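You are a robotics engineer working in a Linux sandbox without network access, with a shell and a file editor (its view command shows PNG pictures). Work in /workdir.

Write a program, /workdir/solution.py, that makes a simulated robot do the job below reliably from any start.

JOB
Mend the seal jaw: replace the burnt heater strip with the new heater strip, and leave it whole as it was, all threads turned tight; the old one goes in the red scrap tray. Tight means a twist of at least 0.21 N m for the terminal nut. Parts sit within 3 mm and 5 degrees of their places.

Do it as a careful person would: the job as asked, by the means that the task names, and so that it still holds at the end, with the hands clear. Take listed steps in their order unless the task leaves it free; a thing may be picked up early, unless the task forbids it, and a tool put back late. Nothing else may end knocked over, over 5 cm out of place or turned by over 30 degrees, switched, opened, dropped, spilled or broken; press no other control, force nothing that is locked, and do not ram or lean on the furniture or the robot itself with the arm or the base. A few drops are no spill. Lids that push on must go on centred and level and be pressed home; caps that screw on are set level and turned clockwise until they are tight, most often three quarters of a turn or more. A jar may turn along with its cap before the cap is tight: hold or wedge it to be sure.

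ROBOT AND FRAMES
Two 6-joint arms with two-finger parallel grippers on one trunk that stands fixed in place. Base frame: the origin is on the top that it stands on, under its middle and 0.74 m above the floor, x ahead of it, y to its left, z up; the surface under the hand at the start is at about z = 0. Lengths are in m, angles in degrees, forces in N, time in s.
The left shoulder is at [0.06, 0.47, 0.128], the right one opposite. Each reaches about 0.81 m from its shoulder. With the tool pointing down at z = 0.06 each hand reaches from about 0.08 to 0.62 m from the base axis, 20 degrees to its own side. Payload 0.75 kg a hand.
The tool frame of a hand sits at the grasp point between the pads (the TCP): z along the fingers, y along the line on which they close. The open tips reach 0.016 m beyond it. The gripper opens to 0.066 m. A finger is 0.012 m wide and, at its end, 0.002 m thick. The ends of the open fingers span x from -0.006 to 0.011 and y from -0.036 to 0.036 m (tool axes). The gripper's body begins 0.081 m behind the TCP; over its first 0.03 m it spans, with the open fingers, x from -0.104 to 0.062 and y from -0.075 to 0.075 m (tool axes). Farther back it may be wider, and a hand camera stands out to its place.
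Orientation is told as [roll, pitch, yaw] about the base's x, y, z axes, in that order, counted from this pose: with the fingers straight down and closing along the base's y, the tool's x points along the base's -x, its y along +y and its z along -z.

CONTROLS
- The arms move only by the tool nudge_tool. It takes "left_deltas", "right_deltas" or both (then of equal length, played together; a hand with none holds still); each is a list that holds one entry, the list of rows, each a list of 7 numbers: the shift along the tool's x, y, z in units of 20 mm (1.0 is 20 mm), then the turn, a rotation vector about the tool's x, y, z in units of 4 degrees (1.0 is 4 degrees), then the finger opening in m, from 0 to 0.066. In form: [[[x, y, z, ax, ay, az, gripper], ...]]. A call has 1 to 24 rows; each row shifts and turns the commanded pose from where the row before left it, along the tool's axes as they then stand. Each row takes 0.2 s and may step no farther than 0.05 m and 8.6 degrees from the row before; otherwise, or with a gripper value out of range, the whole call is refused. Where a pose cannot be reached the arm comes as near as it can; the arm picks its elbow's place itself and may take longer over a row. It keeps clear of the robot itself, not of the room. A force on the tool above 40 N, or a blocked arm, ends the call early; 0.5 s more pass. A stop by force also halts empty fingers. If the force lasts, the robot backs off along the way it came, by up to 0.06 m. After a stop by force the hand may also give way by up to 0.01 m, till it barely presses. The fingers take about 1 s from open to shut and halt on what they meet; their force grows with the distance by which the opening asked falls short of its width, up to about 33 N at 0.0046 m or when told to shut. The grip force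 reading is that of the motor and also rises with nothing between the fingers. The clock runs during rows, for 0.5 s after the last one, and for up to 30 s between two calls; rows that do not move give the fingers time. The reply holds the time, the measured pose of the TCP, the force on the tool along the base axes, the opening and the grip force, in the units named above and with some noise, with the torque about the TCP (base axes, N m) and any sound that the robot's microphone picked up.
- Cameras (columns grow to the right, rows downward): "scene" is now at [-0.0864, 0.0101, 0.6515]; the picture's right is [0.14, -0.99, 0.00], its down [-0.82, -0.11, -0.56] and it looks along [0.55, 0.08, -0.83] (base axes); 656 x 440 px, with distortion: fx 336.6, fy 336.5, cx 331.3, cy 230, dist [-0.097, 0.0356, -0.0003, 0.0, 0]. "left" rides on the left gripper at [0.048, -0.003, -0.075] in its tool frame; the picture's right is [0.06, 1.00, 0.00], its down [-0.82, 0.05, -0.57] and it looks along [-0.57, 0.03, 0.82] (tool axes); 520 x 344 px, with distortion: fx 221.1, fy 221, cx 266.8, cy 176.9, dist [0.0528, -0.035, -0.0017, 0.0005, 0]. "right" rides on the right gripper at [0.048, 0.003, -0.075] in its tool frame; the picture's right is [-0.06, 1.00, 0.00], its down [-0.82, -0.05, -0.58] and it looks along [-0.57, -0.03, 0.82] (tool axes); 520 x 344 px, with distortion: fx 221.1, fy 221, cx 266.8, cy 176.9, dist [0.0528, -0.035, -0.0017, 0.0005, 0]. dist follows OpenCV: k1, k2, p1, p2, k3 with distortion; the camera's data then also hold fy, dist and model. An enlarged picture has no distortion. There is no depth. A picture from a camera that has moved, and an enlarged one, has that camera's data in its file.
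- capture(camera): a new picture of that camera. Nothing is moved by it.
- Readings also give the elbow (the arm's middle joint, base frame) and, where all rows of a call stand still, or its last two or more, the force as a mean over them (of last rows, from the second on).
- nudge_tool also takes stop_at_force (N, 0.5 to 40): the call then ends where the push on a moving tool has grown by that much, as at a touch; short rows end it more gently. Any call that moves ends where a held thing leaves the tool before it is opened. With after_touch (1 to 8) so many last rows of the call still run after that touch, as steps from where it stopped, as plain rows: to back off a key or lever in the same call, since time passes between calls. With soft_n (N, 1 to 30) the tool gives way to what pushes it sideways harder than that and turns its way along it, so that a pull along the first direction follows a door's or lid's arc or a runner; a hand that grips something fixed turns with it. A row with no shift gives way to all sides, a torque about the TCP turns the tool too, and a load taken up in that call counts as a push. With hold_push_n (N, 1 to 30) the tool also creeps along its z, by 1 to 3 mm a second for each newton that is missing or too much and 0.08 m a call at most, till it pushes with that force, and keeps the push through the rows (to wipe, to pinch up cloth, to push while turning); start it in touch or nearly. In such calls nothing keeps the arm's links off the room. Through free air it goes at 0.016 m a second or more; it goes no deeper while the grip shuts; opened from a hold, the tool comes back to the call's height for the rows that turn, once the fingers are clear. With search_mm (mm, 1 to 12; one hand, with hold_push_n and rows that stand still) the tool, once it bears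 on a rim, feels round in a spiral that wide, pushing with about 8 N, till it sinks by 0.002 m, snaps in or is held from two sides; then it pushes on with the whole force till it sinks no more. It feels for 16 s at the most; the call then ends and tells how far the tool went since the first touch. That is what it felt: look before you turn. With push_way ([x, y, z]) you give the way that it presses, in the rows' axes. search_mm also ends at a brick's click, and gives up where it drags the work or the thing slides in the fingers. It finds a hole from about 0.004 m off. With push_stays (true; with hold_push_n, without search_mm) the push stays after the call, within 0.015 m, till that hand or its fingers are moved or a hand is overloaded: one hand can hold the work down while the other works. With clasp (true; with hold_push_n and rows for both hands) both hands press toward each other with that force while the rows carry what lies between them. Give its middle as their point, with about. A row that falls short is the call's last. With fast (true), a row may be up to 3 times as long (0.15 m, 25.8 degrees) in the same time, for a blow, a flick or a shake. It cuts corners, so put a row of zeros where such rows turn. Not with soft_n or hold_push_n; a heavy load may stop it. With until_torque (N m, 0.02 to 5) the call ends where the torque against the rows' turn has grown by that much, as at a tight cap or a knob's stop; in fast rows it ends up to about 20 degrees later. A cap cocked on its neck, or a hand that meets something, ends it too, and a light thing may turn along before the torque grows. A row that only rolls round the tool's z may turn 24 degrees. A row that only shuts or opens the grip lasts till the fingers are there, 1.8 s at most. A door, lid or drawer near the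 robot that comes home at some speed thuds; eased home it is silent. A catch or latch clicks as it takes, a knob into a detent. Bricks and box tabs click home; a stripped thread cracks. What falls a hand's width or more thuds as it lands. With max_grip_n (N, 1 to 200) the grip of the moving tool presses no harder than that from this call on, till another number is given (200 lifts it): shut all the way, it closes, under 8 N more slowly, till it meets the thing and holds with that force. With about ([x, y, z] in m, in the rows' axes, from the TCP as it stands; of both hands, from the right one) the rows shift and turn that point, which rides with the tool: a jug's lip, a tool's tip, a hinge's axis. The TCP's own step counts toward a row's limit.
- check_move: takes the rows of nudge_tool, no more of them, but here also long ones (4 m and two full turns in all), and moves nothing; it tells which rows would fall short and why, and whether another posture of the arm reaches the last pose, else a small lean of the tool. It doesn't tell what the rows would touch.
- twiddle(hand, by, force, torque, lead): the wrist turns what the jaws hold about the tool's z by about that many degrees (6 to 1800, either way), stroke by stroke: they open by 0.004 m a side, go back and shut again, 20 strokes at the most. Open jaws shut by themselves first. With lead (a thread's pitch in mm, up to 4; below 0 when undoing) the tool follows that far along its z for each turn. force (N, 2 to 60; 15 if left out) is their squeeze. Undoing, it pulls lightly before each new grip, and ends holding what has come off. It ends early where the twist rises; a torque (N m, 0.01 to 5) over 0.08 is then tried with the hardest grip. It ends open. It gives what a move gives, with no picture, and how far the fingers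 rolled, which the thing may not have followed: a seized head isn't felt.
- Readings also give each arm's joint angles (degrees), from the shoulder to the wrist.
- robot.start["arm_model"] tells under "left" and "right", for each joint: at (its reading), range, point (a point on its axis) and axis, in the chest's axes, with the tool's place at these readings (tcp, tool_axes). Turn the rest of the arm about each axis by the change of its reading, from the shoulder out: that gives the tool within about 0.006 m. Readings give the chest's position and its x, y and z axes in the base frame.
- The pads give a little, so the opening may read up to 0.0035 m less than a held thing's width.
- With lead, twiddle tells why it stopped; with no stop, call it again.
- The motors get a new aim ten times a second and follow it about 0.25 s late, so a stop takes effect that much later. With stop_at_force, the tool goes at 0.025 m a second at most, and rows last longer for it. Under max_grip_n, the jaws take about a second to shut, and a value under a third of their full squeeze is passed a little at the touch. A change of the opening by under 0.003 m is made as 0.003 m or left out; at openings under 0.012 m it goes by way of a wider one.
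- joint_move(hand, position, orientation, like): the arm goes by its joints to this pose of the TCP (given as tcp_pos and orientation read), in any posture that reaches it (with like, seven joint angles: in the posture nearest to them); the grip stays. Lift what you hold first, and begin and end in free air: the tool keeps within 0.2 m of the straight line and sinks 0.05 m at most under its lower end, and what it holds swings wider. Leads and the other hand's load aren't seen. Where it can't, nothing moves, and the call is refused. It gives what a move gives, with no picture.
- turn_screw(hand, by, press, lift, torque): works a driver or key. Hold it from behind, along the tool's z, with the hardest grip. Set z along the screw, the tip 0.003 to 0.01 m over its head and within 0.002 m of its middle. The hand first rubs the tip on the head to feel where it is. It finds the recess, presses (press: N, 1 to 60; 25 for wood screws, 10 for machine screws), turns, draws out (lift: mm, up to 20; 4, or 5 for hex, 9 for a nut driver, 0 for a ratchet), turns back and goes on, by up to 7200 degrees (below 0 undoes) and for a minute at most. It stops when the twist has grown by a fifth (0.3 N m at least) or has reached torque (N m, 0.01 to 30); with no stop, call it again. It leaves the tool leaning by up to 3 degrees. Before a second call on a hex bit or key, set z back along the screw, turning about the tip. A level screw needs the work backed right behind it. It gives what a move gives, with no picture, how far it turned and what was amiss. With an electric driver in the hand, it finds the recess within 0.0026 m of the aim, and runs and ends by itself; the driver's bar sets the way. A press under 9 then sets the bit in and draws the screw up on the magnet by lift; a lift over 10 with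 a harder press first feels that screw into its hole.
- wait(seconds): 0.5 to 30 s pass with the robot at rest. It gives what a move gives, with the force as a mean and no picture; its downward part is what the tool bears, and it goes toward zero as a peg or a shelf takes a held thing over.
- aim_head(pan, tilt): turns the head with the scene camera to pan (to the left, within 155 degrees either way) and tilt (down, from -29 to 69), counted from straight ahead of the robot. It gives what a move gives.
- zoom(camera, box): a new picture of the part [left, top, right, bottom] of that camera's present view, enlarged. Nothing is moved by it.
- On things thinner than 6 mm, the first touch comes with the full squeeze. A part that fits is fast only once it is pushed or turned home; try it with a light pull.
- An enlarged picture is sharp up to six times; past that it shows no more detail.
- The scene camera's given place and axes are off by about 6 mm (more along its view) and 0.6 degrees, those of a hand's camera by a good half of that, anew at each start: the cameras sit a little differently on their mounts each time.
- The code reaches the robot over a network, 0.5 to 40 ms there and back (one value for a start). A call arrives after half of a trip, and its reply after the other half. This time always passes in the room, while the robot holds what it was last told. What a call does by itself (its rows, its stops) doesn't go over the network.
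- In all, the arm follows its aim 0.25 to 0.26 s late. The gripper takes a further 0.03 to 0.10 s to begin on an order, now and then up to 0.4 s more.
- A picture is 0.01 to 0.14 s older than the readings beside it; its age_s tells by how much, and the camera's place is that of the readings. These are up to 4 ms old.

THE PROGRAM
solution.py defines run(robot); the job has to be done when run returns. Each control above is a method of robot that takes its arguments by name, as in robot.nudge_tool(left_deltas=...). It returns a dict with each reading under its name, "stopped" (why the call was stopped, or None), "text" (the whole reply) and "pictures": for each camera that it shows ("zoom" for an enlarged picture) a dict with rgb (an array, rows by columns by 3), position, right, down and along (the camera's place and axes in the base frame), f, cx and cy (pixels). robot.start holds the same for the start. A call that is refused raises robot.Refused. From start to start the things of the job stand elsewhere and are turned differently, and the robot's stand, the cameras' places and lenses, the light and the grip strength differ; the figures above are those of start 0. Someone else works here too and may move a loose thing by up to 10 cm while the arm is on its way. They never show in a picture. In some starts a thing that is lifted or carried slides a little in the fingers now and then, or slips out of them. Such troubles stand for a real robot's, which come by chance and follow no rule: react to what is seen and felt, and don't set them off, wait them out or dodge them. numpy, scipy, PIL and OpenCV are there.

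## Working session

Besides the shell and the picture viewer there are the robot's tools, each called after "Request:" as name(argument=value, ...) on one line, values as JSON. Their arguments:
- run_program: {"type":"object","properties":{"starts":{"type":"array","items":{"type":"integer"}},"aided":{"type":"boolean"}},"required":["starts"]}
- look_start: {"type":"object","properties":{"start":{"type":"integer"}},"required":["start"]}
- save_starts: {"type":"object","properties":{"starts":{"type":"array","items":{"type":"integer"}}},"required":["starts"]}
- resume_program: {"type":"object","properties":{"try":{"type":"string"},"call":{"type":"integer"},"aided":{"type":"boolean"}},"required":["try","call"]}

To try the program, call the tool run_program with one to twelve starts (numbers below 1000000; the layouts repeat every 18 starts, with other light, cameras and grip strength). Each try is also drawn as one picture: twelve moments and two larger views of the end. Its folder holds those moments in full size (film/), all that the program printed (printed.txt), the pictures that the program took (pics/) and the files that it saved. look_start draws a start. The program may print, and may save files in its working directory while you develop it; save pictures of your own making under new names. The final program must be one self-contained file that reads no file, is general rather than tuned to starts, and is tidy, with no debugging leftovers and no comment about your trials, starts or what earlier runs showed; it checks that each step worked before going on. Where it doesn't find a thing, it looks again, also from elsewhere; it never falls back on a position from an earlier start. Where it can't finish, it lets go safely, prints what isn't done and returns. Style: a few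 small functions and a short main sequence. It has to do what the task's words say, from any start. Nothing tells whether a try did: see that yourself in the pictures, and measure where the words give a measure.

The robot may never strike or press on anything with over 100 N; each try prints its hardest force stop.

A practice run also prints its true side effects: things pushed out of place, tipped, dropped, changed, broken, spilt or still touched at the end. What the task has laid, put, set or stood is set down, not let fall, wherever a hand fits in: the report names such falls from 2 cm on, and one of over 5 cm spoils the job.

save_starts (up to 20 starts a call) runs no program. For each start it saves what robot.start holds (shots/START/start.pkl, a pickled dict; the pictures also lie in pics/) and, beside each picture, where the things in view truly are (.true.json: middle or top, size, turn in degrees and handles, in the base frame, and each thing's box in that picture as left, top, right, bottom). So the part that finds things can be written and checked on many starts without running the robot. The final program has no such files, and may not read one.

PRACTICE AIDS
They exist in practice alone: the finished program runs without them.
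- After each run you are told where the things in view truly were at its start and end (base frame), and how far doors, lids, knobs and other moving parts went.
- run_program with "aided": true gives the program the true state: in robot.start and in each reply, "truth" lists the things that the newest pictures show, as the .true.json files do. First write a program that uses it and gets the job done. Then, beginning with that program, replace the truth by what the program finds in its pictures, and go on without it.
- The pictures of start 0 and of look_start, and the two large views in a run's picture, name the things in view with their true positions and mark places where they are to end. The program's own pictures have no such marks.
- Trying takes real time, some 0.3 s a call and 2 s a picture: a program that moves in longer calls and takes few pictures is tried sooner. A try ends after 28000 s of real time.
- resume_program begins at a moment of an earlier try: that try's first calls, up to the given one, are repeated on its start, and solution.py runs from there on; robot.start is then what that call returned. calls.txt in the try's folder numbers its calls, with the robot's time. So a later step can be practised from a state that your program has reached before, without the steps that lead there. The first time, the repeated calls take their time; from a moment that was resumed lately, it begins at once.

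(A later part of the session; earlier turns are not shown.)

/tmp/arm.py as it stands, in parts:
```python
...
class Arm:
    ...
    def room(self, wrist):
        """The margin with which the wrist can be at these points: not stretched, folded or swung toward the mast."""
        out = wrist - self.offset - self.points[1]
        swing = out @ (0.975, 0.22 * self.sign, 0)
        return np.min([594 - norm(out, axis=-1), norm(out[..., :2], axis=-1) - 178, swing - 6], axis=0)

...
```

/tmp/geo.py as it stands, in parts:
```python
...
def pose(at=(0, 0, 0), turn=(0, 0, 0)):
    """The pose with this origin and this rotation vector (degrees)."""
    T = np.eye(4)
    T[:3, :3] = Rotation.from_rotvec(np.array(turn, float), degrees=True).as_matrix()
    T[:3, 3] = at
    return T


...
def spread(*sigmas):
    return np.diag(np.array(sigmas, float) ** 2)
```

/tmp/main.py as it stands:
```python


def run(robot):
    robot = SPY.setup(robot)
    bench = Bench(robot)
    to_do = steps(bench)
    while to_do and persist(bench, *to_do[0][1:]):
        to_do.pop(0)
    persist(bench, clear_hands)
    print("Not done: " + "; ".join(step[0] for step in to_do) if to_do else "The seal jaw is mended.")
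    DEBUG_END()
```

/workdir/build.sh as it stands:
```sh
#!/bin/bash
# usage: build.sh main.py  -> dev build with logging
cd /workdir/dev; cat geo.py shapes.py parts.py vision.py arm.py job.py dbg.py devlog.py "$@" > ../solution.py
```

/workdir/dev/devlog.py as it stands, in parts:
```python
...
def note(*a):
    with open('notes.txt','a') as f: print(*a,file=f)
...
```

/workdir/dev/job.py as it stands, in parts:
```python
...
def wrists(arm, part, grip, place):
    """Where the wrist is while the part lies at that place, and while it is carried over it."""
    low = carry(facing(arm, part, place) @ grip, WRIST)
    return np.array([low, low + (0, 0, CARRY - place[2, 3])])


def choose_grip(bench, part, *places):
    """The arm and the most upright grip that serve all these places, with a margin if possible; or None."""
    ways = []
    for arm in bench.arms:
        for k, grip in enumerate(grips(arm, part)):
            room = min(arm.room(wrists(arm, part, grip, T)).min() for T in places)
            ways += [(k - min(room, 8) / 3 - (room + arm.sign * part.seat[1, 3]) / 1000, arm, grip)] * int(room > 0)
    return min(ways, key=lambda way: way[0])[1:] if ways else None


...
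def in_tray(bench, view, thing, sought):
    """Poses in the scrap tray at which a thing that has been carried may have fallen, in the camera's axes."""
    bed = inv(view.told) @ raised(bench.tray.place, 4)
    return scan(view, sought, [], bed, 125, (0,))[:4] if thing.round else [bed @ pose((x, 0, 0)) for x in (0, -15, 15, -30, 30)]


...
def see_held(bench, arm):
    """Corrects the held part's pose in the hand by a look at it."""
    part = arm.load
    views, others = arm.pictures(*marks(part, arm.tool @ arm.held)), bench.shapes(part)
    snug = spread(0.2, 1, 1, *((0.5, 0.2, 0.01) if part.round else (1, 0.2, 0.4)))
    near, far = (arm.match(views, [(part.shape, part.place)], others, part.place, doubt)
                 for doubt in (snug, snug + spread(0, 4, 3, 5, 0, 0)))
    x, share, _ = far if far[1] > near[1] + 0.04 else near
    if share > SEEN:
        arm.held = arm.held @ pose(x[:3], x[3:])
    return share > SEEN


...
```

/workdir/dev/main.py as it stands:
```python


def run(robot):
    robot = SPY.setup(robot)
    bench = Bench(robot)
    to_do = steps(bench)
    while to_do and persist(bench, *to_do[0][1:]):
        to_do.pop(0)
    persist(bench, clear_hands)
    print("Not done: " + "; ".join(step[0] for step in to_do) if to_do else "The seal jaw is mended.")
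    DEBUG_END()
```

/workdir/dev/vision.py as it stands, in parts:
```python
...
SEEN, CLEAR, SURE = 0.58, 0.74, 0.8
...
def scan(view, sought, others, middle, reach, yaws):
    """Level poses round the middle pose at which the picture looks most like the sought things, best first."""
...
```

```bash
cd /workdir; for s in 144 162; do echo "--- $s"; grep -vE "^stroke|^twist|^   draw|^down|^pull|^back|TRAY|AFAR" runs/053_start$s/notes.txt | sed 's/np.float64//g; s/array//g' | awk '/^TROUBLE/{n++} n<2' | cut -c1-150 | grep -vE "^lift|^shut|^==" | tail -75; done
```

```text
--- 144
  [290] t=432.3 BURNT share 0.98 x [-0.    0.16  0.01  0.05 -0.   -0.01] sd [0.05 0.78 0.34 0.22 0.2  0.05]
  [290] t=432.3 BURNT share 0.98 x [-0.01  0.55  0.06  0.   -0.   -0.02] sd [0.05 1.23 0.39 0.26 0.2  0.05]
  [296] t=437.7 BURNT share 0.96 x [ 0.03  1.47 -1.49  0.13  0.52 -0.12] sd [0.09 1.14 0.73 0.42 1.01 0.08]
fetch new strip left [-19.62 -11.77 -88.94]
  [300] t=442.8 STRIP share 1.00 x [-4.57 -0.85 -4.16 -0.16  0.23 -0.86] sd [0.06 1.04 0.59 0.4  0.95 0.05]
  [304] t=444.9 STRIP share 1.00 x [ 0.82  0.44  0.58 -0.36 -0.13 -0.05] sd [0.06 0.97 0.35 0.28 0.89 0.04]
touch [-4.3, 7.6, 8.5] [-0.46 -1.15  3.95 -0.34 -0.06  0.28]
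  eased [-0.94 -0.83  4.02 -0.23  0.04  0.15]
touch [-2.9, 6.8, 11.2] [-0.28 -0.84  3.93 -0.43 -0.06  0.17]
  eased [-0.67 -0.92  4.1  -0.42  0.03  0.04]
touch [-2.1, 4.0, 12.7] [-0.37 -0.83  3.92 -0.41 -0.06 -0.03]
  eased [-0.87 -0.91  4.19 -0.41  0.03 -0.06]
  [321] t=465.3 STRIP share 0.98 x [0.36 0.13 0.37 0.06 0.02 0.37] sd [0.04 0.73 0.36 0.23 0.2  0.05]
  [321] t=465.3 STRIP share 0.97 x [0.36 0.42 0.48 0.07 0.02 0.37] sd [0.04 1.05 0.4  0.27 0.2  0.05]
  [324] t=465.3 BASE share 0.99 x [-0.56 -0.41 -0.05 -0.03  0.05 -0.02] sd [0.23 0.88 0.26 0.25 0.33 0.09]
held [ 2.89  0.47 20.7 ] [-19.7   11.78 -89.31]
above [ 0.3   0.32 -0.02  0.11 -0.01  0.07]
   feel [ 0.3  -0.69 -1.74  0.01  0.03 -0.05]
  [331] t=472.9 STRIP share 0.99 x [-0.01  0.12  0.17  0.18  0.01 -0.16] sd [0.04 0.73 0.34 0.23 0.2  0.04]
  [331] t=472.9 STRIP share 1.00 x [-0.01  0.28  0.26  0.2   0.01 -0.16] sd [0.04 1.05 0.37 0.26 0.2  0.05]
   feel [ 0.1  -0.47 -1.12 -0.24  0.08  0.15]
  [335] t=477.2 STRIP share 0.99 x [ 0.03  0.13 -0.23  0.04  0.    0.06] sd [0.04 0.78 0.31 0.23 0.2  0.04]
  [335] t=477.2 STRIP share 0.99 x [ 0.03  0.36 -0.26 -0.02  0.    0.06] sd [0.04 1.22 0.34 0.28 0.2  0.05]
  [340] t=480.7 BASE+STRIP share 0.98 x [-0.35  0.11 -0.02  0.01 -0.81  0.07] sd [0.04 0.6  0.23 0.19 0.09 0.04]
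seated [0. 0. 0. 0. 0. 0.]
fetch cover left [-19.62 -11.77 -88.94]
  [344] t=486.5 COVER share 0.99 x [ 1.82 -0.83  3.11 -1.26  0.   -0.07] sd [0.1  0.83 0.35 0.47 0.63 0.08]
  [348] t=488.3 COVER share 0.98 x [ 0.64  0.18 -0.24 -0.97  0.25  0.1 ] sd [0.09 0.87 0.24 0.34 0.59 0.08]
  [355] t=498.7 COVER share 0.98 x [ 0.12 -0.29 -0.1  -0.66  0.06  0.12] sd [0.06 0.87 0.2  0.23 0.19 0.08]
  [355] t=498.7 COVER share 0.98 x [ 0.14 -1.34 -0.21 -0.5   0.05  0.15] sd [0.07 1.6  0.25 0.34 0.19 0.09]
  [359] t=501.3 BASE+STRIP share 1.00 x [0.4  0.01 0.12 0.03 0.01 0.08] sd [0.29 1.33 0.23 0.26 0.41 0.13]
held [ 4.28  1.3  29.7 ] [-19.07  11.28 -89.1 ]
above [-0.36 -0.12  0.45 -0.03 -0.04 -0.09]
   feel [ 0.62  1.05 -2.65  0.33  0.03  0.42]
  [365] t=506.8 COVER share 0.80 x [-0.03 -0.15  0.    0.09  0.03 -0.03] sd [0.11 0.9  0.55 0.45 0.19 0.13]
  [365] t=506.8 COVER share 0.65 x [-0.   -1.28 -0.12  0.31  0.03  0.02] sd [0.09 1.86 0.38 0.42 0.19 0.11]
   feel [-0.08  0.34 -0.45  0.03  0.02  0.29]
  [369] t=509.5 COVER share 0.66 x [-0.02 -0.05  0.11  0.31  0.02 -0.09] sd [0.08 0.93 0.28 0.29 0.2  0.09]
  [369] t=509.5 COVER share 0.67 x [-0.04 -1.47  0.16  0.25  0.01 -0.1 ] sd [0.11 2.49 0.41 0.5  0.19 0.14]
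  [374] t=513.1 BASE+STRIP share 0.97 x [-0.11 -0.44 -0.03  0.05  0.3  -0.15] sd [0.11 0.66 0.24 0.2  0.15 0.06]
  [374] t=513.1 COVER share 0.97 x [-0.1  -0.02  0.   -0.01  0.   -0.02] sd [0.06 0.48 0.22 0.1  0.1  0.08]
seated [-0.1  -0.02  0.   -0.01  0.   -0.02]
fetch frame left [-19.62 -11.77 -88.94]
  [378] t=519.2 FRAME share 0.99 x [ 2.43 -0.75  2.48 -0.73  0.02  0.42] sd [0.04 0.52 0.23 0.19 0.48 0.05]
  [382] t=521.0 FRAME share 0.99 x [ 0.68  0.15  0.   -0.59  0.35 -0.08] sd [0.03 0.47 0.13 0.12 0.46 0.04]
  [393] t=536.4 FRAME share 0.94 x [ 0.28  0.19 -0.05 -0.57  0.06 -0.27] sd [0.03 0.46 0.1  0.09 0.19 0.04]
  [393] t=536.4 FRAME share 0.94 x [ 0.28  0.29 -0.04 -0.58  0.06 -0.27] sd [0.03 0.52 0.1  0.1  0.19 0.03]
  [396] t=536.4 BASE+STRIP+COVER share 0.76 x [-0.18  0.11 -0.06  0.08  0.08 -0.01] sd [0.65 1.56 1.06 0.29 0.46 0.37]
held [ 1.37  0.51 21.35] [-19.08  11.41 -88.72]
above [ 1.31 -0.1  -1.3   0.07 -0.29  0.22]
   feel [-0.03  0.05 -3.71  0.15  0.14  0.09]
  [404] t=545.6 FRAME share 0.76 x [-0.03 -0.03 -0.06  0.2   0.09 -0.03] sd [0.03 0.49 0.1  0.1  0.19 0.04]
  [404] t=545.6 FRAME share 0.76 x [-0.03 -0.06 -0.07  0.2   0.09 -0.03] sd [0.03 0.56 0.11 0.11 0.19 0.04]
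   feel [ 0.4  -1.25 -0.74 -0.27 -0.08  0.17]
  [408] t=549.3 FRAME share 0.90 x [0.03 0.25 0.01 0.06 0.04 0.01] sd [0.03 0.72 0.1  0.11 0.19 0.04]
  [408] t=549.3 FRAME share 0.89 x [0.03 0.61 0.03 0.05 0.04 0.01] sd [0.03 0.98 0.11 0.13 0.19 0.04]
  [413] t=552.8 BASE+STRIP+COVER+FRAME share 0.98 x [-0.06  0.15 -0.03 -0.2   0.05  0.03] sd [0.06 0.52 0.3  0.18 0.08 0.05]
seated [0. 0. 0. 0. 0. 0.]
fetch right bush right [ 7.85  7.85 89.75]
  [417] t=563.8 BUSH share 0.97 x [-0.1   0.27 -0.81 -0.55 -0.06  0.04] sd [0.2  0.34 1.03 1.21 1.04 0.98]
  [420] t=565.8 BUSH share 0.98 x [-0.27  0.32  0.41 -0.55 -0.16  0.04] sd [0.2  0.3  0.66 1.14 1.05 0.97]
  [430] t=579.6 BUSH share 0.43 x [-0.   -0.36 -0.08 -0.01  0.    0.  ] sd [0.17 0.35 0.68 0.49 0.2  0.01]
  [430] t=579.6 BUSH share 0.47 x [ 0.01 -0.45 -0.01 -0.69  0.   -0.  ] sd [0.18 0.5  1.09 2.94 0.2  0.01]
TROUBLE 430 the right bush is not seen in the fingers
  [434] t=584.7 BUSH share 0.33 x [ 0.01 -0.32 -0.21 -0.    0.   -0.  ] sd [0.18 0.36 0.71 0.5  0.2  0.01]
  [434] t=584.7 BUSH share 0.35 x [ 0.01 -0.29 -0.45 -0.85  0.    0.  ] sd [0.19 0.53 1.17 3.27 0.2  0.01]
  [439] t=589.6 BUSH share 0.96 x [-0.79 -0.92 -2.16 -0.7   0.11  0.03] sd [0.2  0.33 0.92 1.17 1.02 0.61]
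  [444] t=596.0 BURNT share 0.72 x [ 1.58  3.12 -0.2   0.08  0.03 -0.09] sd [1.02 0.96 1.87 0.34 0.49 0.21]
  [447] t=596.0 NUT share 0.98 x [ 1.69 -0.12 -0.82  0.01  0.04 -0.05] sd [1.09 0.66 2.32 0.49 0.49 2.34]
  [448] t=596.0 NUT share 1.00 x [-1.31  1.32 -0.67 -0.02  0.04  0.04] sd [1.19 0.52 2.27 0.49 0.49 2.31]
fetch right bush right [ 7.85  7.85 89.75]
  [451] t=603.4 BUSH share 0.97 x [-0.24  0.16 -0.45 -0.53 -0.19  0.04] sd [0.2  0.34 1.01 1.2  1.05 1.02]
  [454] t=605.1 BUSH share 0.95 x [-0.42  0.04  0.13 -0.57 -0.31  0.08] sd [0.21 0.32 0.66 1.15 1.08 0.97]
  [464] t=618.5 BUSH share 0.37 x [-0.    0.09  0.36 -0.03  0.    0.  ] sd [0.18 0.34 0.71 0.5  0.2  0.01]
  [464] t=618.5 BUSH share 0.34 x [ 0.03 -0.16  0.96 -0.7   0.   -0.  ] sd [0.18 0.49 1.09 3.06 0.2  0.01]
--- 162
  [104] t=187.2 BUSH share 0.85 x [ 0.14 -0.67 -0.4   0.02  0.02  0.  ] sd [0.16 0.37 0.67 0.49 0.2  0.01]
  [104] t=187.2 BUSH share 0.92 x [ 0.1  -1.18 -1.67  1.43  0.02 -0.  ] sd [0.16 0.49 0.87 1.95 0.2  0.01]
  [109] t=192.7 BUSH share 0.98 x [-0.9   0.63 -1.12  0.48 -0.01 -0.02] sd [0.2  0.35 0.86 1.14 1.04 0.54]
fetch right nut right [ 7.85  7.85 89.75]
  [113] t=202.4 BASE+BURNT+COVER+FRAME+B share 0.98 x [-1.05  0.56  0.35  0.19 -0.46  0.63] sd [0.09 0.11 0.32 0.12 0.12 0.08]
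  [116] t=205.5 BASE+BURNT+COVER+FRAME+B share 0.94 x [-0.6  -0.33  0.42  0.05 -0.04  0.1 ] sd [0.08 0.09 0.2  0.09 0.1  0.06]
  [157] t=300.6 NUT share 0.26 x [ 0.05  2.04  1.39 -0.04  0.01  0.  ] sd [0.19 0.48 0.62 0.49 0.2  0.01]
  [157] t=300.6 NUT share 0.54 x [ 0.08  3.76 -0.17  0.71  0.01 -0.  ] sd [0.18 0.68 0.74 2.58 0.2  0.01]
  [162] t=306.1 NUT share 0.95 x [-0.6   0.49 -0.34 -0.76 -0.05  0.03] sd [0.28 0.4  0.68 1.21 1.19 0.55]
fetch right bush right [ 7.85  7.85 89.75]
  [165] t=309.3 BASE+BURNT+COVER+FRAME+B share 0.96 x [ 0.81  0.29  0.68  0.05 -0.05 -0.14] sd [0.07 0.08 0.26 0.11 0.1  0.07]
  [168] t=312.3 BASE+BURNT+COVER+FRAME+B share 0.94 x [-0.58 -0.22 -0.06  0.   -0.02  0.11] sd [0.07 0.08 0.2  0.09 0.12 0.06]
  [174] t=321.5 BUSH share 0.65 x [ 0.09 -0.13 -0.81 -0.    0.01 -0.  ] sd [0.17 0.37 0.61 0.49 0.2  0.01]
  [174] t=321.5 BUSH share 0.69 x [ 0.07  0.17 -1.59 -1.69  0.01  0.  ] sd [0.17 0.5  0.77 2.41 0.2  0.01]
  [179] t=327.0 BUSH share 0.97 x [ 0.97  0.71 -2.08 -0.36  0.14 -0.03] sd [0.19 0.34 0.87 1.17 0.99 0.59]
fetch frame left [-19.62 -11.77 -88.94]
  [184] t=337.4 BASE+BURNT+COVER+FRAME share 0.90 x [ 1.03  2.49  3.08 -0.36  0.45 -0.06] sd [0.08 0.69 0.41 0.19 0.16 0.05]
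  [188] t=340.1 BASE+BURNT+COVER+FRAME share 0.88 x [ 0.45  0.87 -0.24 -0.16  0.43  0.  ] sd [0.07 0.63 0.25 0.14 0.14 0.05]
  [194] t=345.9 FRAME share 0.94 x [ 0.07 -1.12 -1.98 -0.62 -0.04  0.15] sd [0.14 0.85 0.3  0.23 0.2  0.12]
  [194] t=345.9 FRAME share 0.96 x [ 0.12 -4.28 -1.9  -0.23 -0.05 -0.01] sd [0.14 1.12 0.31 0.25 0.19 0.12]
  [198] t=348.5 FRAME share 0.67 x [-0.04 -1.07 -0.09  0.05 -0.04 -0.03] sd [0.12 0.75 0.26 0.2  0.19 0.1 ]
  [198] t=348.5 FRAME share 0.69 x [ 0.06 -3.81  0.12  0.48 -0.03 -0.21] sd [0.12 0.73 0.26 0.2  0.19 0.1 ]
  [202] t=351.1 FRAME share 0.85 x [ 0.17 -1.92  0.4   0.4  -0.04 -0.2 ] sd [0.04 0.56 0.11 0.1  0.19 0.04]
  [202] t=351.1 FRAME share 0.84 x [ 0.16 -3.04  0.33  0.52 -0.03 -0.22] sd [0.04 0.58 0.11 0.1  0.19 0.04]
  [206] t=354.0 FRAME share 0.94 x [-0.01 -0.73 -0.02  0.09 -0.03 -0.03] sd [0.04 0.49 0.1  0.09 0.19 0.04]
  [206] t=354.0 FRAME share 0.94 x [-0.02 -1.02 -0.03  0.13 -0.03 -0.03] sd [0.04 0.55 0.1  0.1  0.19 0.04]
  [210] t=356.7 FRAME share 0.92 x [ 0.01 -0.28 -0.03  0.03 -0.04 -0.02] sd [0.04 0.48 0.1  0.09 0.19 0.04]
  [210] t=356.7 FRAME share 0.92 x [ 0.   -0.37 -0.03  0.05 -0.03 -0.02] sd [0.04 0.54 0.1  0.1  0.19 0.04]
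  [214] t=359.2 FRAME share 0.91 x [ 0.   -0.06 -0.01  0.01 -0.03 -0.01] sd [0.04 0.48 0.1  0.09 0.19 0.04]
  [214] t=359.2 FRAME share 0.91 x [ 0.   -0.08 -0.01  0.01 -0.03 -0.01] sd [0.04 0.54 0.1  0.1  0.19 0.04]
  [219] t=366.7 FRAME share 0.99 x [-0.03  0.04  0.07  0.07 -0.01 -0.02] sd [0.03 0.47 0.11 0.1  0.19 0.04]
  [219] t=366.7 FRAME share 0.99 x [-0.03  0.05  0.08  0.07 -0.01 -0.02] sd [0.03 0.54 0.11 0.1  0.19 0.04]
  [225] t=372.8 FRAME share 0.99 x [ 1.79  1.9  -0.44  0.39 -0.19  0.28] sd [0.05 0.55 0.23 0.18 0.51 0.05]
fetch cover left [-19.62 -11.77 -88.94]
  [229] t=378.4 BASE+BURNT+COVER share 0.96 x [-1.85 -4.53 -1.6   0.04 -0.54 -0.11] sd [0.04 0.42 0.18 0.15 0.09 0.04]
  [233] t=380.9 BASE+BURNT+COVER share 0.94 x [ 0.1   0.13 -0.04  0.23 -0.14  0.18] sd [0.04 0.46 0.14 0.14 0.09 0.04]
  [244] t=397.8 COVER share 1.00 x [ 0.29 -0.27  0.44 -0.13  0.07 -0.11] sd [0.06 0.78 0.2  0.22 0.19 0.08]
  [244] t=397.8 COVER share 1.00 x [ 0.28 -0.62  0.43 -0.05  0.07 -0.12] sd [0.06 1.2  0.22 0.28 0.19 0.08]
  [250] t=403.6 COVER share 1.00 x [ 4.87 -0.2   2.38 -0.53 -0.37 -0.48] sd [0.1  0.85 0.36 0.46 0.65 0.08]
fetch burnt strip left [-19.62 -11.77 -88.94]
  [254] t=409.5 BASE+BURNT share 0.99 x [-1.79  2.67 -3.26  0.68 -0.   -0.02] sd [0.05 0.54 0.21 0.18 0.1  0.05]
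  [258] t=412.1 BASE+BURNT share 0.97 x [ 0.61 -0.34  0.24  0.13 -0.17  0.15] sd [0.06 0.63 0.16 0.15 0.1  0.05]
touch [-2.4, 5.8, 8.8] [ 0.44 -0.4   3.45 -0.52 -0.05  0.26]
  eased [ 0.16 -0.4   3.55 -0.42 -0.04  0.17]
touch [-3.1, 10.7, 10.6] [ 0.42 -0.35  3.32 -0.53 -0.23  0.42]
  eased [ 0.15 -0.49  3.44 -0.34 -0.31  0.37]
touch [-1.0, 4.9, 13.1] [ 0.63 -0.2   3.36 -0.53 -0.04  0.36]
  eased [ 0.35 -0.23  3.48 -0.43 -0.13  0.3 ]
  [271] t=425.5 BURNT share 0.96 x [ 0.15 -0.23 -0.14 -0.22 -0.   -0.19] sd [0.11 0.75 0.51 0.31 0.2  0.08]
  [271] t=425.5 BURNT share 0.95 x [ 0.1  -0.64 -0.45 -0.31 -0.   -0.17] sd [0.14 1.15 0.67 0.38 0.2  0.09]
  [275] t=428.0 BURNT share 0.97 x [ 0.07 -0.17  0.24  0.55 -0.01 -0.16] sd [0.1  0.75 0.48 0.29 0.2  0.08]
  [275] t=428.0 BURNT share 0.98 x [ 0.1  -0.61  0.45  0.75 -0.   -0.2 ] sd [0.11 1.09 0.53 0.32 0.2  0.08]
  [279] t=430.6 BURNT share 0.98 x [ 0.04 -0.17  0.31  0.27  0.   -0.04] sd [0.1  0.73 0.46 0.28 0.2  0.07]
  [279] t=430.6 BURNT share 0.97 x [ 0.06 -0.52  0.44  0.4   0.   -0.06] sd [0.11 1.05 0.54 0.32 0.2  0.08]
  [283] t=433.2 BURNT share 0.97 x [ 0.03 -0.11  0.15  0.2  -0.   -0.08] sd [0.1  0.72 0.46 0.27 0.2  0.07]
  [283] t=433.2 BURNT share 0.97 x [ 0.03 -0.32  0.2   0.26  0.   -0.09] sd [0.12 1.02 0.57 0.32 0.19 0.08]
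  [287] t=435.8 BURNT share 0.97 x [ 0.    0.01 -0.01  0.04 -0.   -0.01] sd [0.1  0.72 0.45 0.26 0.19 0.07]
  [287] t=435.8 BURNT share 0.97 x [ 0.    0.04 -0.01  0.03 -0.   -0.01] sd [0.11 1.02 0.53 0.3  0.2  0.07]
  [291] t=438.3 BURNT share 0.99 x [-0.    0.05 -0.04 -0.04 -0.    0.01] sd [0.1  0.72 0.45 0.27 0.2  0.07]
  [291] t=438.3 BURNT share 0.99 x [-0.    0.11 -0.05 -0.06 -0.    0.01] sd [0.11 1.03 0.53 0.3  0.2  0.07]
  [300] t=447.5 BURNT share 0.96 x [-0.01  0.15  0.02  0.05  0.   -0.01] sd [0.1  0.75 0.47 0.28 0.2  0.08]
  [300] t=447.5 BURNT share 0.96 x [ 0.    0.45  0.11  0.05  0.   -0.01] sd [0.12 1.13 0.58 0.33 0.2  0.08]
  [306] t=453.0 BURNT share 0.89 x [-0.1   1.11 -1.28  0.21 -0.1  -0.11] sd [0.11 1.19 0.76 0.43 1.03 0.08]
fetch new strip left [-19.62 -11.77 -88.94]
  [310] t=458.2 STRIP share 0.27 x [ 34.29 -10.81  12.98  -3.18  -1.22  -0.25] sd [0.36 4.84 1.61 1.11 1.56 0.22]
TROUBLE 310 the new strip is not where it was
  [315] t=465.1 BURNT share 0.70 x [ 4.25  2.38 -0.29  0.07 -0.03 -0.07] sd [1.03 0.94 1.85 0.34 0.48 0.22]
  [316] t=465.1 STRIP share 1.00 x [ 4.27  2.4   0.04  0.04 -0.06 -0.1 ] sd [1.09 1.12 1.97 0.36 0.47 0.23]
spot new strip 1.0 (([262.96, 331.85,   4.04]), (0.06264484120000509), (1.0))
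  [317] t=465.1 COVER share 0.96 x [ 4.59  1.12 -0.31  0.27  0.1   0.03] sd [1.27 0.75 1.51 0.41 0.49 0.35]
  [318] t=465.1 FRAME share 0.99 x [-0.04  3.94 -0.67  0.18 -0.08  0.08] sd [1.09 0.68 1.51 0.31 0.35 0.23]
  [321] t=465.1 NUT share 0.98 x [ 1.28  0.35 -0.62  0.02  0.03 -0.03] sd [1.1  0.67 2.26 0.49 0.49 2.33]
  [322] t=465.1 NUT share 1.00 x [-1.55  2.94 -0.41 -0.04  0.03  0.07] sd [1.21 0.49 2.23 0.49 0.49 2.29]
hand over new strip left [ 0.  0. 16.] [ -0.  -0. -90.] -6.51908614075745
  [326] t=478.5 STRIP share 0.00 x [0. 0. 0. 0. 0. 0.] sd [10.49  9.78  4.93  1.88  2.08  2.84]
```

```bash
cd /workdir; for d in 028_start0 030_start18; do echo $d; awk '/^fetch right/{p=1} /^fetch (left|frame|cover|new|burnt)/{p=0} p' runs/$d/notes.txt | grep -E "^fetch|NUT share|BUSH share|held|feel|search|TROUBLE|straight|pull" | cut -c1-110 | tail -42; done; cp runs/053_start144/fit0430_*0.jpg /tmp/a.jpg 2>/dev/null || cp $(ls runs/053_start144/fit0430_* | head -1) /tmp/a.jpg
```

```text
028_start0
  [156] t=281.8 NUT share 0.80 x [ 0.18 -0.03  0.02  0.02  0.03 -0.  ] sd [0.16 0.32 0.48 0.49 0.2  0.01]
  [156] t=281.8 NUT share 0.81 x [ 0.17  0.17 -0.13  1.06  0.03 -0.  ] sd [0.17 0.57 0.63 2.08 0.2  0.01]
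  [161] t=286.7 NUT share 0.97 x [ 0.88 -1.48 -0.15 -0.27 -0.05 -0.05] sd [0.28 0.36 0.63 1.2  1.2  0.56]
fetch right bush right [ 5.5   5.5  89.88]
  [174] t=301.1 BUSH share 0.68 x [ 0.14  0.63  0.03 -0.03  0.02  0.  ] sd [0.17 0.43 0.64 0.49 0.2  0.01]
  [174] t=301.1 BUSH share 0.69 x [ 0.14  0.95 -0.62 -1.44  0.02  0.  ] sd [0.17 0.68 0.92 2.28 0.2  0.01]
  [179] t=305.9 BUSH share 0.98 x [ 2.38 -1.04 -2.16 -0.52  0.22 -0.09] sd [0.17 0.34 0.85 1.17 0.94 0.61]
fetch right bush right [ 4.71  4.71 89.91]
  [406] t=515.9 BUSH share 0.98 x [ 0.01  0.26 -0.61 -0.6   0.12  0.02] sd [0.17 0.35 0.98 1.18 0.97 0.98]
  [409] t=517.6 BUSH share 0.98 x [-0.48  0.29  0.33 -0.62  0.06  0.05] sd [0.18 0.32 0.62 1.11 0.99 0.97]
  [417] t=528.2 BUSH share 0.49 x [ 0.06  1.42  1.19 -0.05  0.01  0.  ] sd [0.17 0.38 0.62 0.49 0.2  0.01]
  [417] t=528.2 BUSH share 0.58 x [ 0.1   1.19  1.59 -1.37  0.01  0.  ] sd [0.17 0.53 0.84 2.4  0.2  0.01]
held [-0.91 -0.19 17.75] [ 5.78 -3.63 89.98]
   straight [ 0.66 -0.1   3.09  0.36 -0.04 -0.15]
   feel [-0.31  1.25 -0.81  0.16 -0.05  0.15]
   feel [-1.05  1.89  0.47  0.66 -0.05  0.07]
fetch right nut right [ 5.5   5.5  89.88]
  [459] t=584.7 NUT share 0.98 x [ 0.8  -0.69 -0.43 -0.27  0.01 -0.  ] sd [0.29 0.38 0.69 1.23 1.23 0.86]
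  [462] t=586.3 NUT share 0.97 x [-0.39 -0.15 -0.51 -0.75 -0.26  0.08] sd [0.27 0.37 0.5  1.13 1.16 0.84]
  [469] t=595.4 NUT share 0.73 x [ 0.1   2.89  1.56 -0.11  0.02  0.  ] sd [0.15 0.44 0.52 0.48 0.2  0.01]
  [469] t=595.4 NUT share 0.82 x [ 0.14  4.04  0.41 -0.08  0.03  0.  ] sd [0.15 0.65 0.63 1.82 0.2  0.01]
held [-4.63 -0.4  18.18] [ 5.54 -5.41 89.88]
   feel [ 1.05  0.73 -0.58  0.21 -0.24 -0.03]
pull free [ 0.48 -0.17  9.99  0.04 -0.08  0.15]
   feel [ 0.46  1.56  0.91  0.31 -0.13 -0.12]
pull free [ 0.39  0.13 10.38  0.04 -0.08  0.15]
   feel [ 1.42 -0.04 -0.24  0.01 -0.04 -0.02]
pull free [-0.02 -0.15 10.8   0.01  0.02  0.26]
TROUBLE 493 the right nut does not take its thread
  [497] t=637.4 NUT share 0.84 x [ 0.14  1.43  0.5  -0.05  0.03  0.  ] sd [0.14 0.36 0.45 0.48 0.2  0.01]
  [497] t=637.4 NUT share 0.83 x [ 0.11  1.96  0.02  0.7   0.03 -0.  ] sd [0.15 0.61 0.59 1.82 0.2  0.01]
  [502] t=642.2 NUT share 0.99 x [ 0.37 -1.1  -2.24 -0.72  0.11 -0.05] sd [0.28 0.41 0.66 1.19 1.21 0.6 ]
  [508] t=648.3 NUT share 1.00 x [-0.24 -1.28 -0.79  0.04  0.07 -0.17] sd [1.31 0.68 2.19 0.49 0.49 2.33]
  [509] t=648.3 NUT share 1.00 x [ 2.99  1.11 -0.44 -0.03  0.03 -0.22] sd [0.87 0.98 2.23 0.49 0.49 2.31]
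fetch right nut right [ 5.5   5.5  89.88]
  [512] t=654.1 NUT share 0.97 x [-0.08 -0.03  0.35 -0.1   0.08 -0.03] sd [0.3  0.39 0.72 1.23 1.26 0.98]
  [515] t=655.7 NUT share 0.99 x [-0.32 -0.17 -0.33 -0.71  0.08  0.04] sd [0.28 0.36 0.5  1.13 1.19 0.94]
  [521] t=663.7 NUT share 0.84 x [ 0.2   2.09  0.63 -0.1   0.03  0.  ] sd [0.15 0.36 0.48 0.48 0.2  0.01]
  [521] t=663.7 NUT share 0.87 x [ 0.17  2.7  -0.06 -0.04  0.03 -0.  ] sd [0.16 0.64 0.65 1.77 0.2  0.01]
held [-1.99 -0.43 18.07] [ 5.55 -5.39 89.89]
   feel [ 0.15  0.81  0.06 -0.02 -0.2   0.19]
pull [ 0.57 -0.89  2.42 -0.48 -0.16  0.03]
030_start18
fetch right nut right [ 4.71  4.71 89.91]
pull [ 0.27 -2.29  2.46 -1.01 -0.15 -0.26]
pull free [ 0.59  0.59  9.77  0.   -0.09 -0.06]
  [154] t=274.4 NUT share 0.78 x [ 0.18  0.84  0.5  -0.    0.03  0.  ] sd [0.16 0.36 0.48 0.49 0.2  0.01]
  [154] t=274.4 NUT share 0.81 x [ 0.17  1.22  0.17  1.23  0.03 -0.  ] sd [0.16 0.63 0.66 2.16 0.2  0.01]
  [159] t=279.1 NUT share 1.00 x [ 0.36 -1.14 -0.58 -0.68 -0.05 -0.03] sd [0.29 0.4  0.67 1.21 1.23 0.59]
fetch right bush right [ 4.71  4.71 89.91]
  [173] t=295.4 BUSH share 0.81 x [ 0.14 -0.33 -0.25 -0.02  0.02 -0.  ] sd [0.16 0.39 0.59 0.49 0.2  0.01]
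  [173] t=295.4 BUSH share 0.81 x [ 0.14 -0.38 -0.36 -1.12  0.02  0.  ] sd [0.16 0.54 0.79 2.13 0.2  0.01]
  [178] t=300.4 BUSH share 0.99 x [ 1.34 -0.47 -2.22 -0.44  0.12 -0.05] sd [0.18 0.35 0.87 1.18 1.   0.65]
fetch right bush right [ 4.71  4.71 89.91]
  [423] t=533.9 BUSH share 0.98 x [ 0.03 -0.05 -0.47 -0.54 -0.09  0.02] sd [0.19 0.38 0.98 1.2  1.02 0.99]
  [426] t=535.4 BUSH share 0.98 x [-0.43  0.36  0.11 -0.49 -0.07  0.05] sd [0.18 0.33 0.62 1.14 0.98 0.98]
  [436] t=548.8 BUSH share 0.68 x [ 0.06  0.83  0.61 -0.04  0.01  0.  ] sd [0.16 0.39 0.6  0.49 0.2  0.01]
  [436] t=548.8 BUSH share 0.70 x [ 0.07  0.74  0.58 -1.87  0.01  0.  ] sd [0.17 0.54 0.81 2.41 0.2  0.01]
held [-0.33 -0.26 18.59] [ 4.73 -4.67 89.91]
   feel [-0.69 -0.21 -2.19  0.17  0.1  -0.23]
   feel [-1.45  0.45 -0.88  0.17 -0.01 -0.09]
fetch right nut right [ 5.5   5.5  89.88]
  [477] t=603.2 NUT share 0.98 x [ 0.23 -1.13 -0.96 -0.5  -0.07  0.01] sd [0.31 0.41 0.75 1.25 1.27 0.86]
  [480] t=604.8 NUT share 0.99 x [-0.47  0.29 -0.28 -0.68 -0.16  0.06] sd [0.28 0.39 0.51 1.14 1.18 0.84]
  [489] t=616.8 NUT share 1.00 x [ 0.33  0.51 -0.59 -0.03  0.06  0.  ] sd [0.15 0.32 0.46 0.47 0.2  0.01]
  [489] t=616.8 NUT share 0.99 x [ 0.27  0.94 -1.19  0.48  0.05 -0.  ] sd [0.16 0.54 0.59 1.59 0.2  0.01]
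held [-1.05 -0.71 19.66] [ 5.47 -5.43 89.88]
   feel [-0.46 -0.21 -0.58 -0.05  0.01 -0.07]
pull [ 0.68 -0.88  2.71 -0.37 -0.12  0.12]
```

View /tmp/a.jpg

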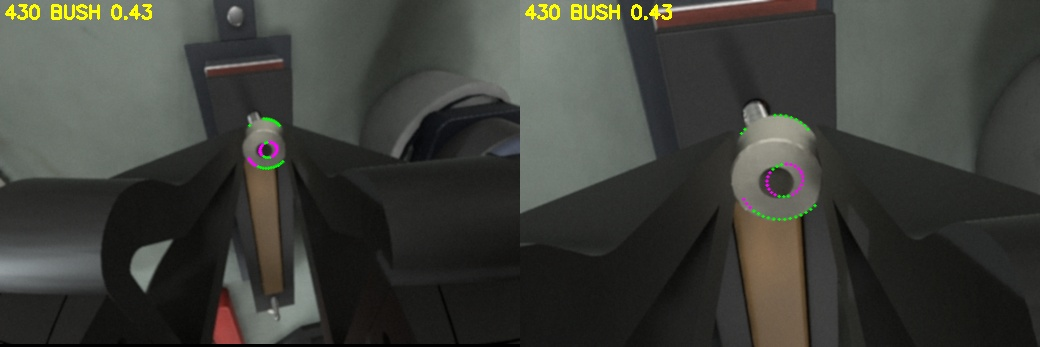

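```bash
cd /workdir; python3 - <<'E'
p='dev/job.py'; s=open(p).read()
def rep(a,b):
    global s
    assert s.count(a)==1,(a,s.count(a)); s=s.replace(a,b)
rep('''    """Corrects the held part's pose in the hand by a look at it."""
    part = arm.load
''','''    """Corrects the held part's pose in the hand by a look at it; pads that lean may have rolled it along."""
    part, roll = arm.load, np.degrees(abs(arm.held[1, 2]))
''')
rep('''    snug = spread(0.2, 1, 1, *((0.5, 0.2, 0.01) if part.round else (1, 0.2, 0.4)))''','''    snug = spread(0.2 + 0.1 * roll, 1, 1, *((0.5, 0.2 + roll, 0.01) if part.round else (1, 0.2 + roll, 0.4)))''')
rep('''        arm.held = arm.held @ pose(x[:3], x[3:])
    return share > SEEN''','''        arm.held = arm.held @ pose(x[:3], x[3:] * (1, 0, 1))
    return share > SEEN''')
rep("ways += [(k - min(room, 8) / 3 -","ways += [(k - min(room, 4 if part.round else 8) / 3 -")
rep('''    return scan(view, sought, [], bed, 125, (0,))[:4] if thing.round else [bed @ pose((x, 0, 0)) for x in (0, -15, 15, -30, 30)]''','''    if thing.round:
        return scan(view, sought, [], bed, 125, (0,))[:4]
    return [bed @ pose((x, 0, 0)) for x in (0, -15, 15, -30, 30) if thing is bench.burnt]''')
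open(p,'w').write(s)
E
cat > dev/e30.py <<'E'
_choose=choose_grip
def choose_grip(bench,part,*places):
    way=_choose(bench,part,*places)
    if way: note('   choice',part.name,way[0].side,way[0].offset,[round(way[0].room(wrists(way[0],part,way[1],T)).min(),1) for T in places]) if len(places)>1 else 0
    return way
E
./build.sh main.py e30.py
```

```text
(no output)
```

Request:
run_program(starts=[144,162,180,198,216,234], aided=true)

```text
start 144: the program ran to its end; ended at 906 s after 619 calls; force stops 0; side effects: none; picture: runs/054_start144/film.png
truly, at the start (base frame, m): new heater strip middle [0.148, -0.249, 0.005], turned -117.0 degrees; seal cover middle [0.15, 0.05, 0.047], turned -90.0 degrees; clamp frame middle [0.15, 0.05, 0.05], turned -90.0 degrees; terminal nut middle [0.15, 0.15, 0.073], turned -90.0 degrees; terminal nut middle [0.15, -0.05, 0.073], turned -90.0 degrees; red scrap tray top [0.26, 0.33, 0.004], turned -90.0 degrees; leaflet middle [0.446, -0.069, 0.133], turned -83.0 degrees; red scrap tray middle [0.26, 0.33, 0.015], turned -90.0 degrees
truly, at the end (base frame, m): seal cover middle [0.15, 0.05, 0.047], turned -90.0 degrees; clamp frame middle [0.15, 0.051, 0.05], turned -90.0 degrees; ceramic bush middle [0.15, 0.15, 0.06], turned -91.0 degrees; terminal nut middle [0.15, 0.15, 0.073], turned 34.0 degrees; terminal nut middle [0.15, -0.05, 0.073], turned 7.0 degrees; burnt heater strip middle [0.259, 0.336, 0.009], turned -90.0 degrees; red scrap tray top [0.26, 0.33, 0.004], turned -90.0 degrees; red scrap tray middle [0.26, 0.33, 0.015], turned -90.0 degrees; leaflet middle [0.446, -0.069, 0.133], turned -83.0 degrees
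Mishap: the right arm was stopped on its way.
right nut: 0.38 N m
left nut: 0.44 N m
The seal jaw is mended.
cost {'joint_move': (5, 6, 5), 'nudge_tool': (364, 1020, 888), 'capture': (94, 96, 0), 'zoom': (151, 105, 0), 'aim_head': (4, 4, 13)} real 1361

start 162: the program ran to its end; ended at 895 s after 601 calls; force stops 0; side effects: none; picture: runs/054_start162/film.png
truly, at the start (base frame, m): new heater strip middle [0.148, -0.249, 0.005], turned -117.0 degrees; seal cover middle [0.15, 0.05, 0.047], turned -90.0 degrees; clamp frame middle [0.15, 0.05, 0.05], turned -90.0 degrees; terminal nut middle [0.15, 0.15, 0.073], turned -90.0 degrees; terminal nut middle [0.15, -0.05, 0.073], turned -90.0 degrees; red scrap tray top [0.26, 0.33, 0.004], turned -90.0 degrees; leaflet middle [0.446, -0.069, 0.133], turned -83.0 degrees; red scrap tray middle [0.26, 0.33, 0.015], turned -90.0 degrees
truly, at the end (base frame, m): seal cover middle [0.149, 0.05, 0.047], turned -90.0 degrees; clamp frame middle [0.15, 0.05, 0.05], turned -90.0 degrees; ceramic bush middle [0.15, 0.15, 0.06], turned -90.0 degrees; terminal nut middle [0.15, 0.15, 0.073], turned 12.0 degrees; terminal nut middle [0.15, -0.05, 0.073], turned 15.0 degrees; burnt heater strip middle [0.259, 0.332, 0.009], turned -90.0 degrees; red scrap tray top [0.26, 0.33, 0.004], turned -90.0 degrees; red scrap tray middle [0.26, 0.33, 0.015], turned -90.0 degrees; leaflet middle [0.446, -0.069, 0.133], turned -83.0 degrees
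Mishap: the right arm was stopped on its way.
right nut: 0.40 N m
left nut: 0.45 N m
The seal jaw is mended.
cost {'joint_move': (5, 6, 4), 'nudge_tool': (357, 944, 878), 'capture': (89, 90, 0), 'zoom': (144, 101, 0), 'aim_head': (4, 5, 12)} real 1260

start 180: the program ran to its end; ended at 807 s after 581 calls; force stops 0; side effects: none; picture: runs/054_start180/film.png
truly, at the start (base frame, m): new heater strip middle [0.148, -0.249, 0.005], turned -117.0 degrees; seal cover middle [0.15, 0.05, 0.047], turned -90.0 degrees; clamp frame middle [0.15, 0.05, 0.05], turned -90.0 degrees; terminal nut middle [0.15, 0.15, 0.073], turned -90.0 degrees; terminal nut middle [0.15, -0.05, 0.073], turned -90.0 degrees; red scrap tray top [0.26, 0.33, 0.004], turned -90.0 degrees; leaflet middle [0.446, -0.069, 0.133], turned -83.0 degrees; red scrap tray middle [0.26, 0.33, 0.015], turned -90.0 degrees
truly, at the end (base frame, m): new heater strip middle [0.15, 0.051, 0.041], turned -90.0 degrees; seal cover middle [0.338, 0.291, 0.011], turned -94.0 degrees; clamp frame middle [0.38, 0.313, 0.004], turned -92.0 degrees; ceramic bush middle [0.148, 0.261, 0.006], turned -90.0 degrees; ceramic bush middle [0.292, 0.139, 0.006], turned -91.0 degrees; terminal nut middle [0.245, 0.129, 0.008], turned -117.0 degrees; terminal nut middle [0.448, 0.423, 0.008], turned -101.0 degrees; burnt heater strip middle [0.256, 0.327, 0.009], turned -92.0 degrees; red scrap tray top [0.255, 0.33, 0.004], turned -92.0 degrees; red scrap tray middle [0.255, 0.33, 0.015], turned -92.0 degrees; leaflet middle [0.448, -0.07, 0.133], turned -83.0 degrees
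Mishap: the new strip is not in the fingers.
Mishap: the cover is not in the fingers.
Mishap: the cover is not where it was.
Mishap: the cover is lost.
Mishap: the cover is lost.
Mishap: the cover is lost.
Mishap: the cover is not where it was.
Mishap: the cover is lost.
Not done: put on the cover; put on the frame; put on the right bush; put on the left bush; put on the right nut; put on the left nut; check that the burnt strip is still in the tray
cost {'joint_move': (4, 3, 4), 'nudge_tool': (217, 610, 627), 'capture': (91, 89, 0), 'zoom': (246, 333, 0), 'aim_head': (21, 29, 173), 'wait': (2, 2, 3)} real 1375

start 198: the program ran to its end; ended at 1179 s after 712 calls; force stops 0; side effects: none; picture: runs/054_start198/film.png
truly, at the start (base frame, m): new heater strip middle [0.148, -0.249, 0.005], turned -117.0 degrees; seal cover middle [0.15, 0.05, 0.047], turned -90.0 degrees; clamp frame middle [0.15, 0.05, 0.05], turned -90.0 degrees; terminal nut middle [0.15, 0.15, 0.073], turned -90.0 degrees; terminal nut middle [0.15, -0.05, 0.073], turned -90.0 degrees; red scrap tray top [0.26, 0.33, 0.004], turned -90.0 degrees; leaflet middle [0.446, -0.069, 0.133], turned -83.0 degrees; red scrap tray middle [0.26, 0.33, 0.015], turned -90.0 degrees
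truly, at the end (base frame, m): seal cover middle [0.15, 0.048, 0.047], turned -90.0 degrees; clamp frame middle [0.151, 0.049, 0.05], turned -90.0 degrees; ceramic bush middle [0.15, 0.15, 0.06], turned -90.0 degrees; terminal nut middle [0.15, 0.15, 0.073], turned 88.0 degrees; terminal nut middle [0.15, -0.05, 0.073], turned 11.0 degrees; burnt heater strip middle [0.261, 0.33, 0.009], turned -90.0 degrees; red scrap tray top [0.259, 0.33, 0.004], turned -90.0 degrees; red scrap tray middle [0.259, 0.33, 0.015], turned -90.0 degrees; leaflet middle [0.446, -0.069, 0.133], turned -83.0 degrees
right nut: 0.37 N m
Mishap: the left nut is not in the fingers.
left nut: 0.43 N m
The seal jaw is mended.
cost {'joint_move': (7, 8, 6), 'nudge_tool': (437, 1285, 1119), 'capture': (99, 101, 0), 'zoom': (162, 145, 0), 'aim_head': (6, 10, 52), 'wait': (1, 1, 2)} real 1726

start 216: the program ran to its end; ended at 942 s after 648 calls; force stops 0; side effects: none; picture: runs/054_start216/film.png
truly, at the start (base frame, m): new heater strip middle [0.148, -0.249, 0.005], turned -117.0 degrees; seal cover middle [0.15, 0.05, 0.047], turned -90.0 degrees; clamp frame middle [0.15, 0.05, 0.05], turned -90.0 degrees; terminal nut middle [0.15, 0.15, 0.073], turned -90.0 degrees; terminal nut middle [0.15, -0.05, 0.073], turned -90.0 degrees; red scrap tray top [0.26, 0.33, 0.004], turned -90.0 degrees; leaflet middle [0.446, -0.069, 0.133], turned -83.0 degrees; red scrap tray middle [0.26, 0.33, 0.015], turned -90.0 degrees
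truly, at the end (base frame, m): seal cover middle [0.15, 0.05, 0.047], turned -90.0 degrees; clamp frame middle [0.15, 0.05, 0.05], turned -90.0 degrees; ceramic bush middle [0.15, 0.15, 0.06], turned -90.0 degrees; terminal nut middle [0.15, 0.15, 0.073], turned 13.0 degrees; terminal nut middle [0.15, -0.05, 0.073], turned -6.0 degrees; burnt heater strip middle [0.26, 0.332, 0.009], turned -90.0 degrees; red scrap tray top [0.26, 0.33, 0.004], turned -90.0 degrees; red scrap tray middle [0.26, 0.33, 0.015], turned -90.0 degrees; leaflet middle [0.446, -0.069, 0.133], turned -83.0 degrees
Mishap: the right nut is not where it was.
right nut: 0.38 N m
left nut: 0.38 N m
The seal jaw is mended.
cost {'joint_move': (4, 4, 4), 'nudge_tool': (385, 1032, 924), 'capture': (96, 95, 0), 'zoom': (158, 114, 0), 'aim_head': (4, 4, 13)} real 1383

start 234: the program ran to its end; ended at 910 s after 616 calls; force stops 0; side effects: none; picture: runs/054_start234/film.png
truly, at the start (base frame, m): new heater strip middle [0.148, -0.249, 0.005], turned -117.0 degrees; seal cover middle [0.15, 0.05, 0.047], turned -90.0 degrees; clamp frame middle [0.15, 0.05, 0.05], turned -90.0 degrees; terminal nut middle [0.15, 0.15, 0.073], turned -90.0 degrees; terminal nut middle [0.15, -0.05, 0.073], turned -90.0 degrees; red scrap tray top [0.26, 0.33, 0.004], turned -90.0 degrees; leaflet middle [0.446, -0.069, 0.133], turned -83.0 degrees; red scrap tray middle [0.26, 0.33, 0.015], turned -90.0 degrees
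truly, at the end (base frame, m): seal cover middle [0.15, 0.05, 0.047], turned -90.0 degrees; clamp frame middle [0.149, 0.051, 0.05], turned -90.0 degrees; ceramic bush middle [0.15, 0.15, 0.06], turned -90.0 degrees; terminal nut middle [0.15, 0.15, 0.073], turned 31.0 degrees; terminal nut middle [0.15, -0.05, 0.073], turned -4.0 degrees; burnt heater strip middle [0.259, 0.334, 0.009], turned -90.0 degrees; red scrap tray top [0.26, 0.33, 0.004], turned -90.0 degrees; red scrap tray middle [0.26, 0.33, 0.015], turned -90.0 degrees; leaflet middle [0.446, -0.069, 0.133], turned -83.0 degrees
Mishap: the right nut is not where it was.
right nut: 0.47 N m
left nut: 0.40 N m
The seal jaw is mended.
cost {'joint_move': (4, 4, 3), 'nudge_tool': (364, 966, 894), 'capture': (93, 91, 0), 'zoom': (151, 101, 0), 'aim_head': (4, 4, 12)} real 1282
```

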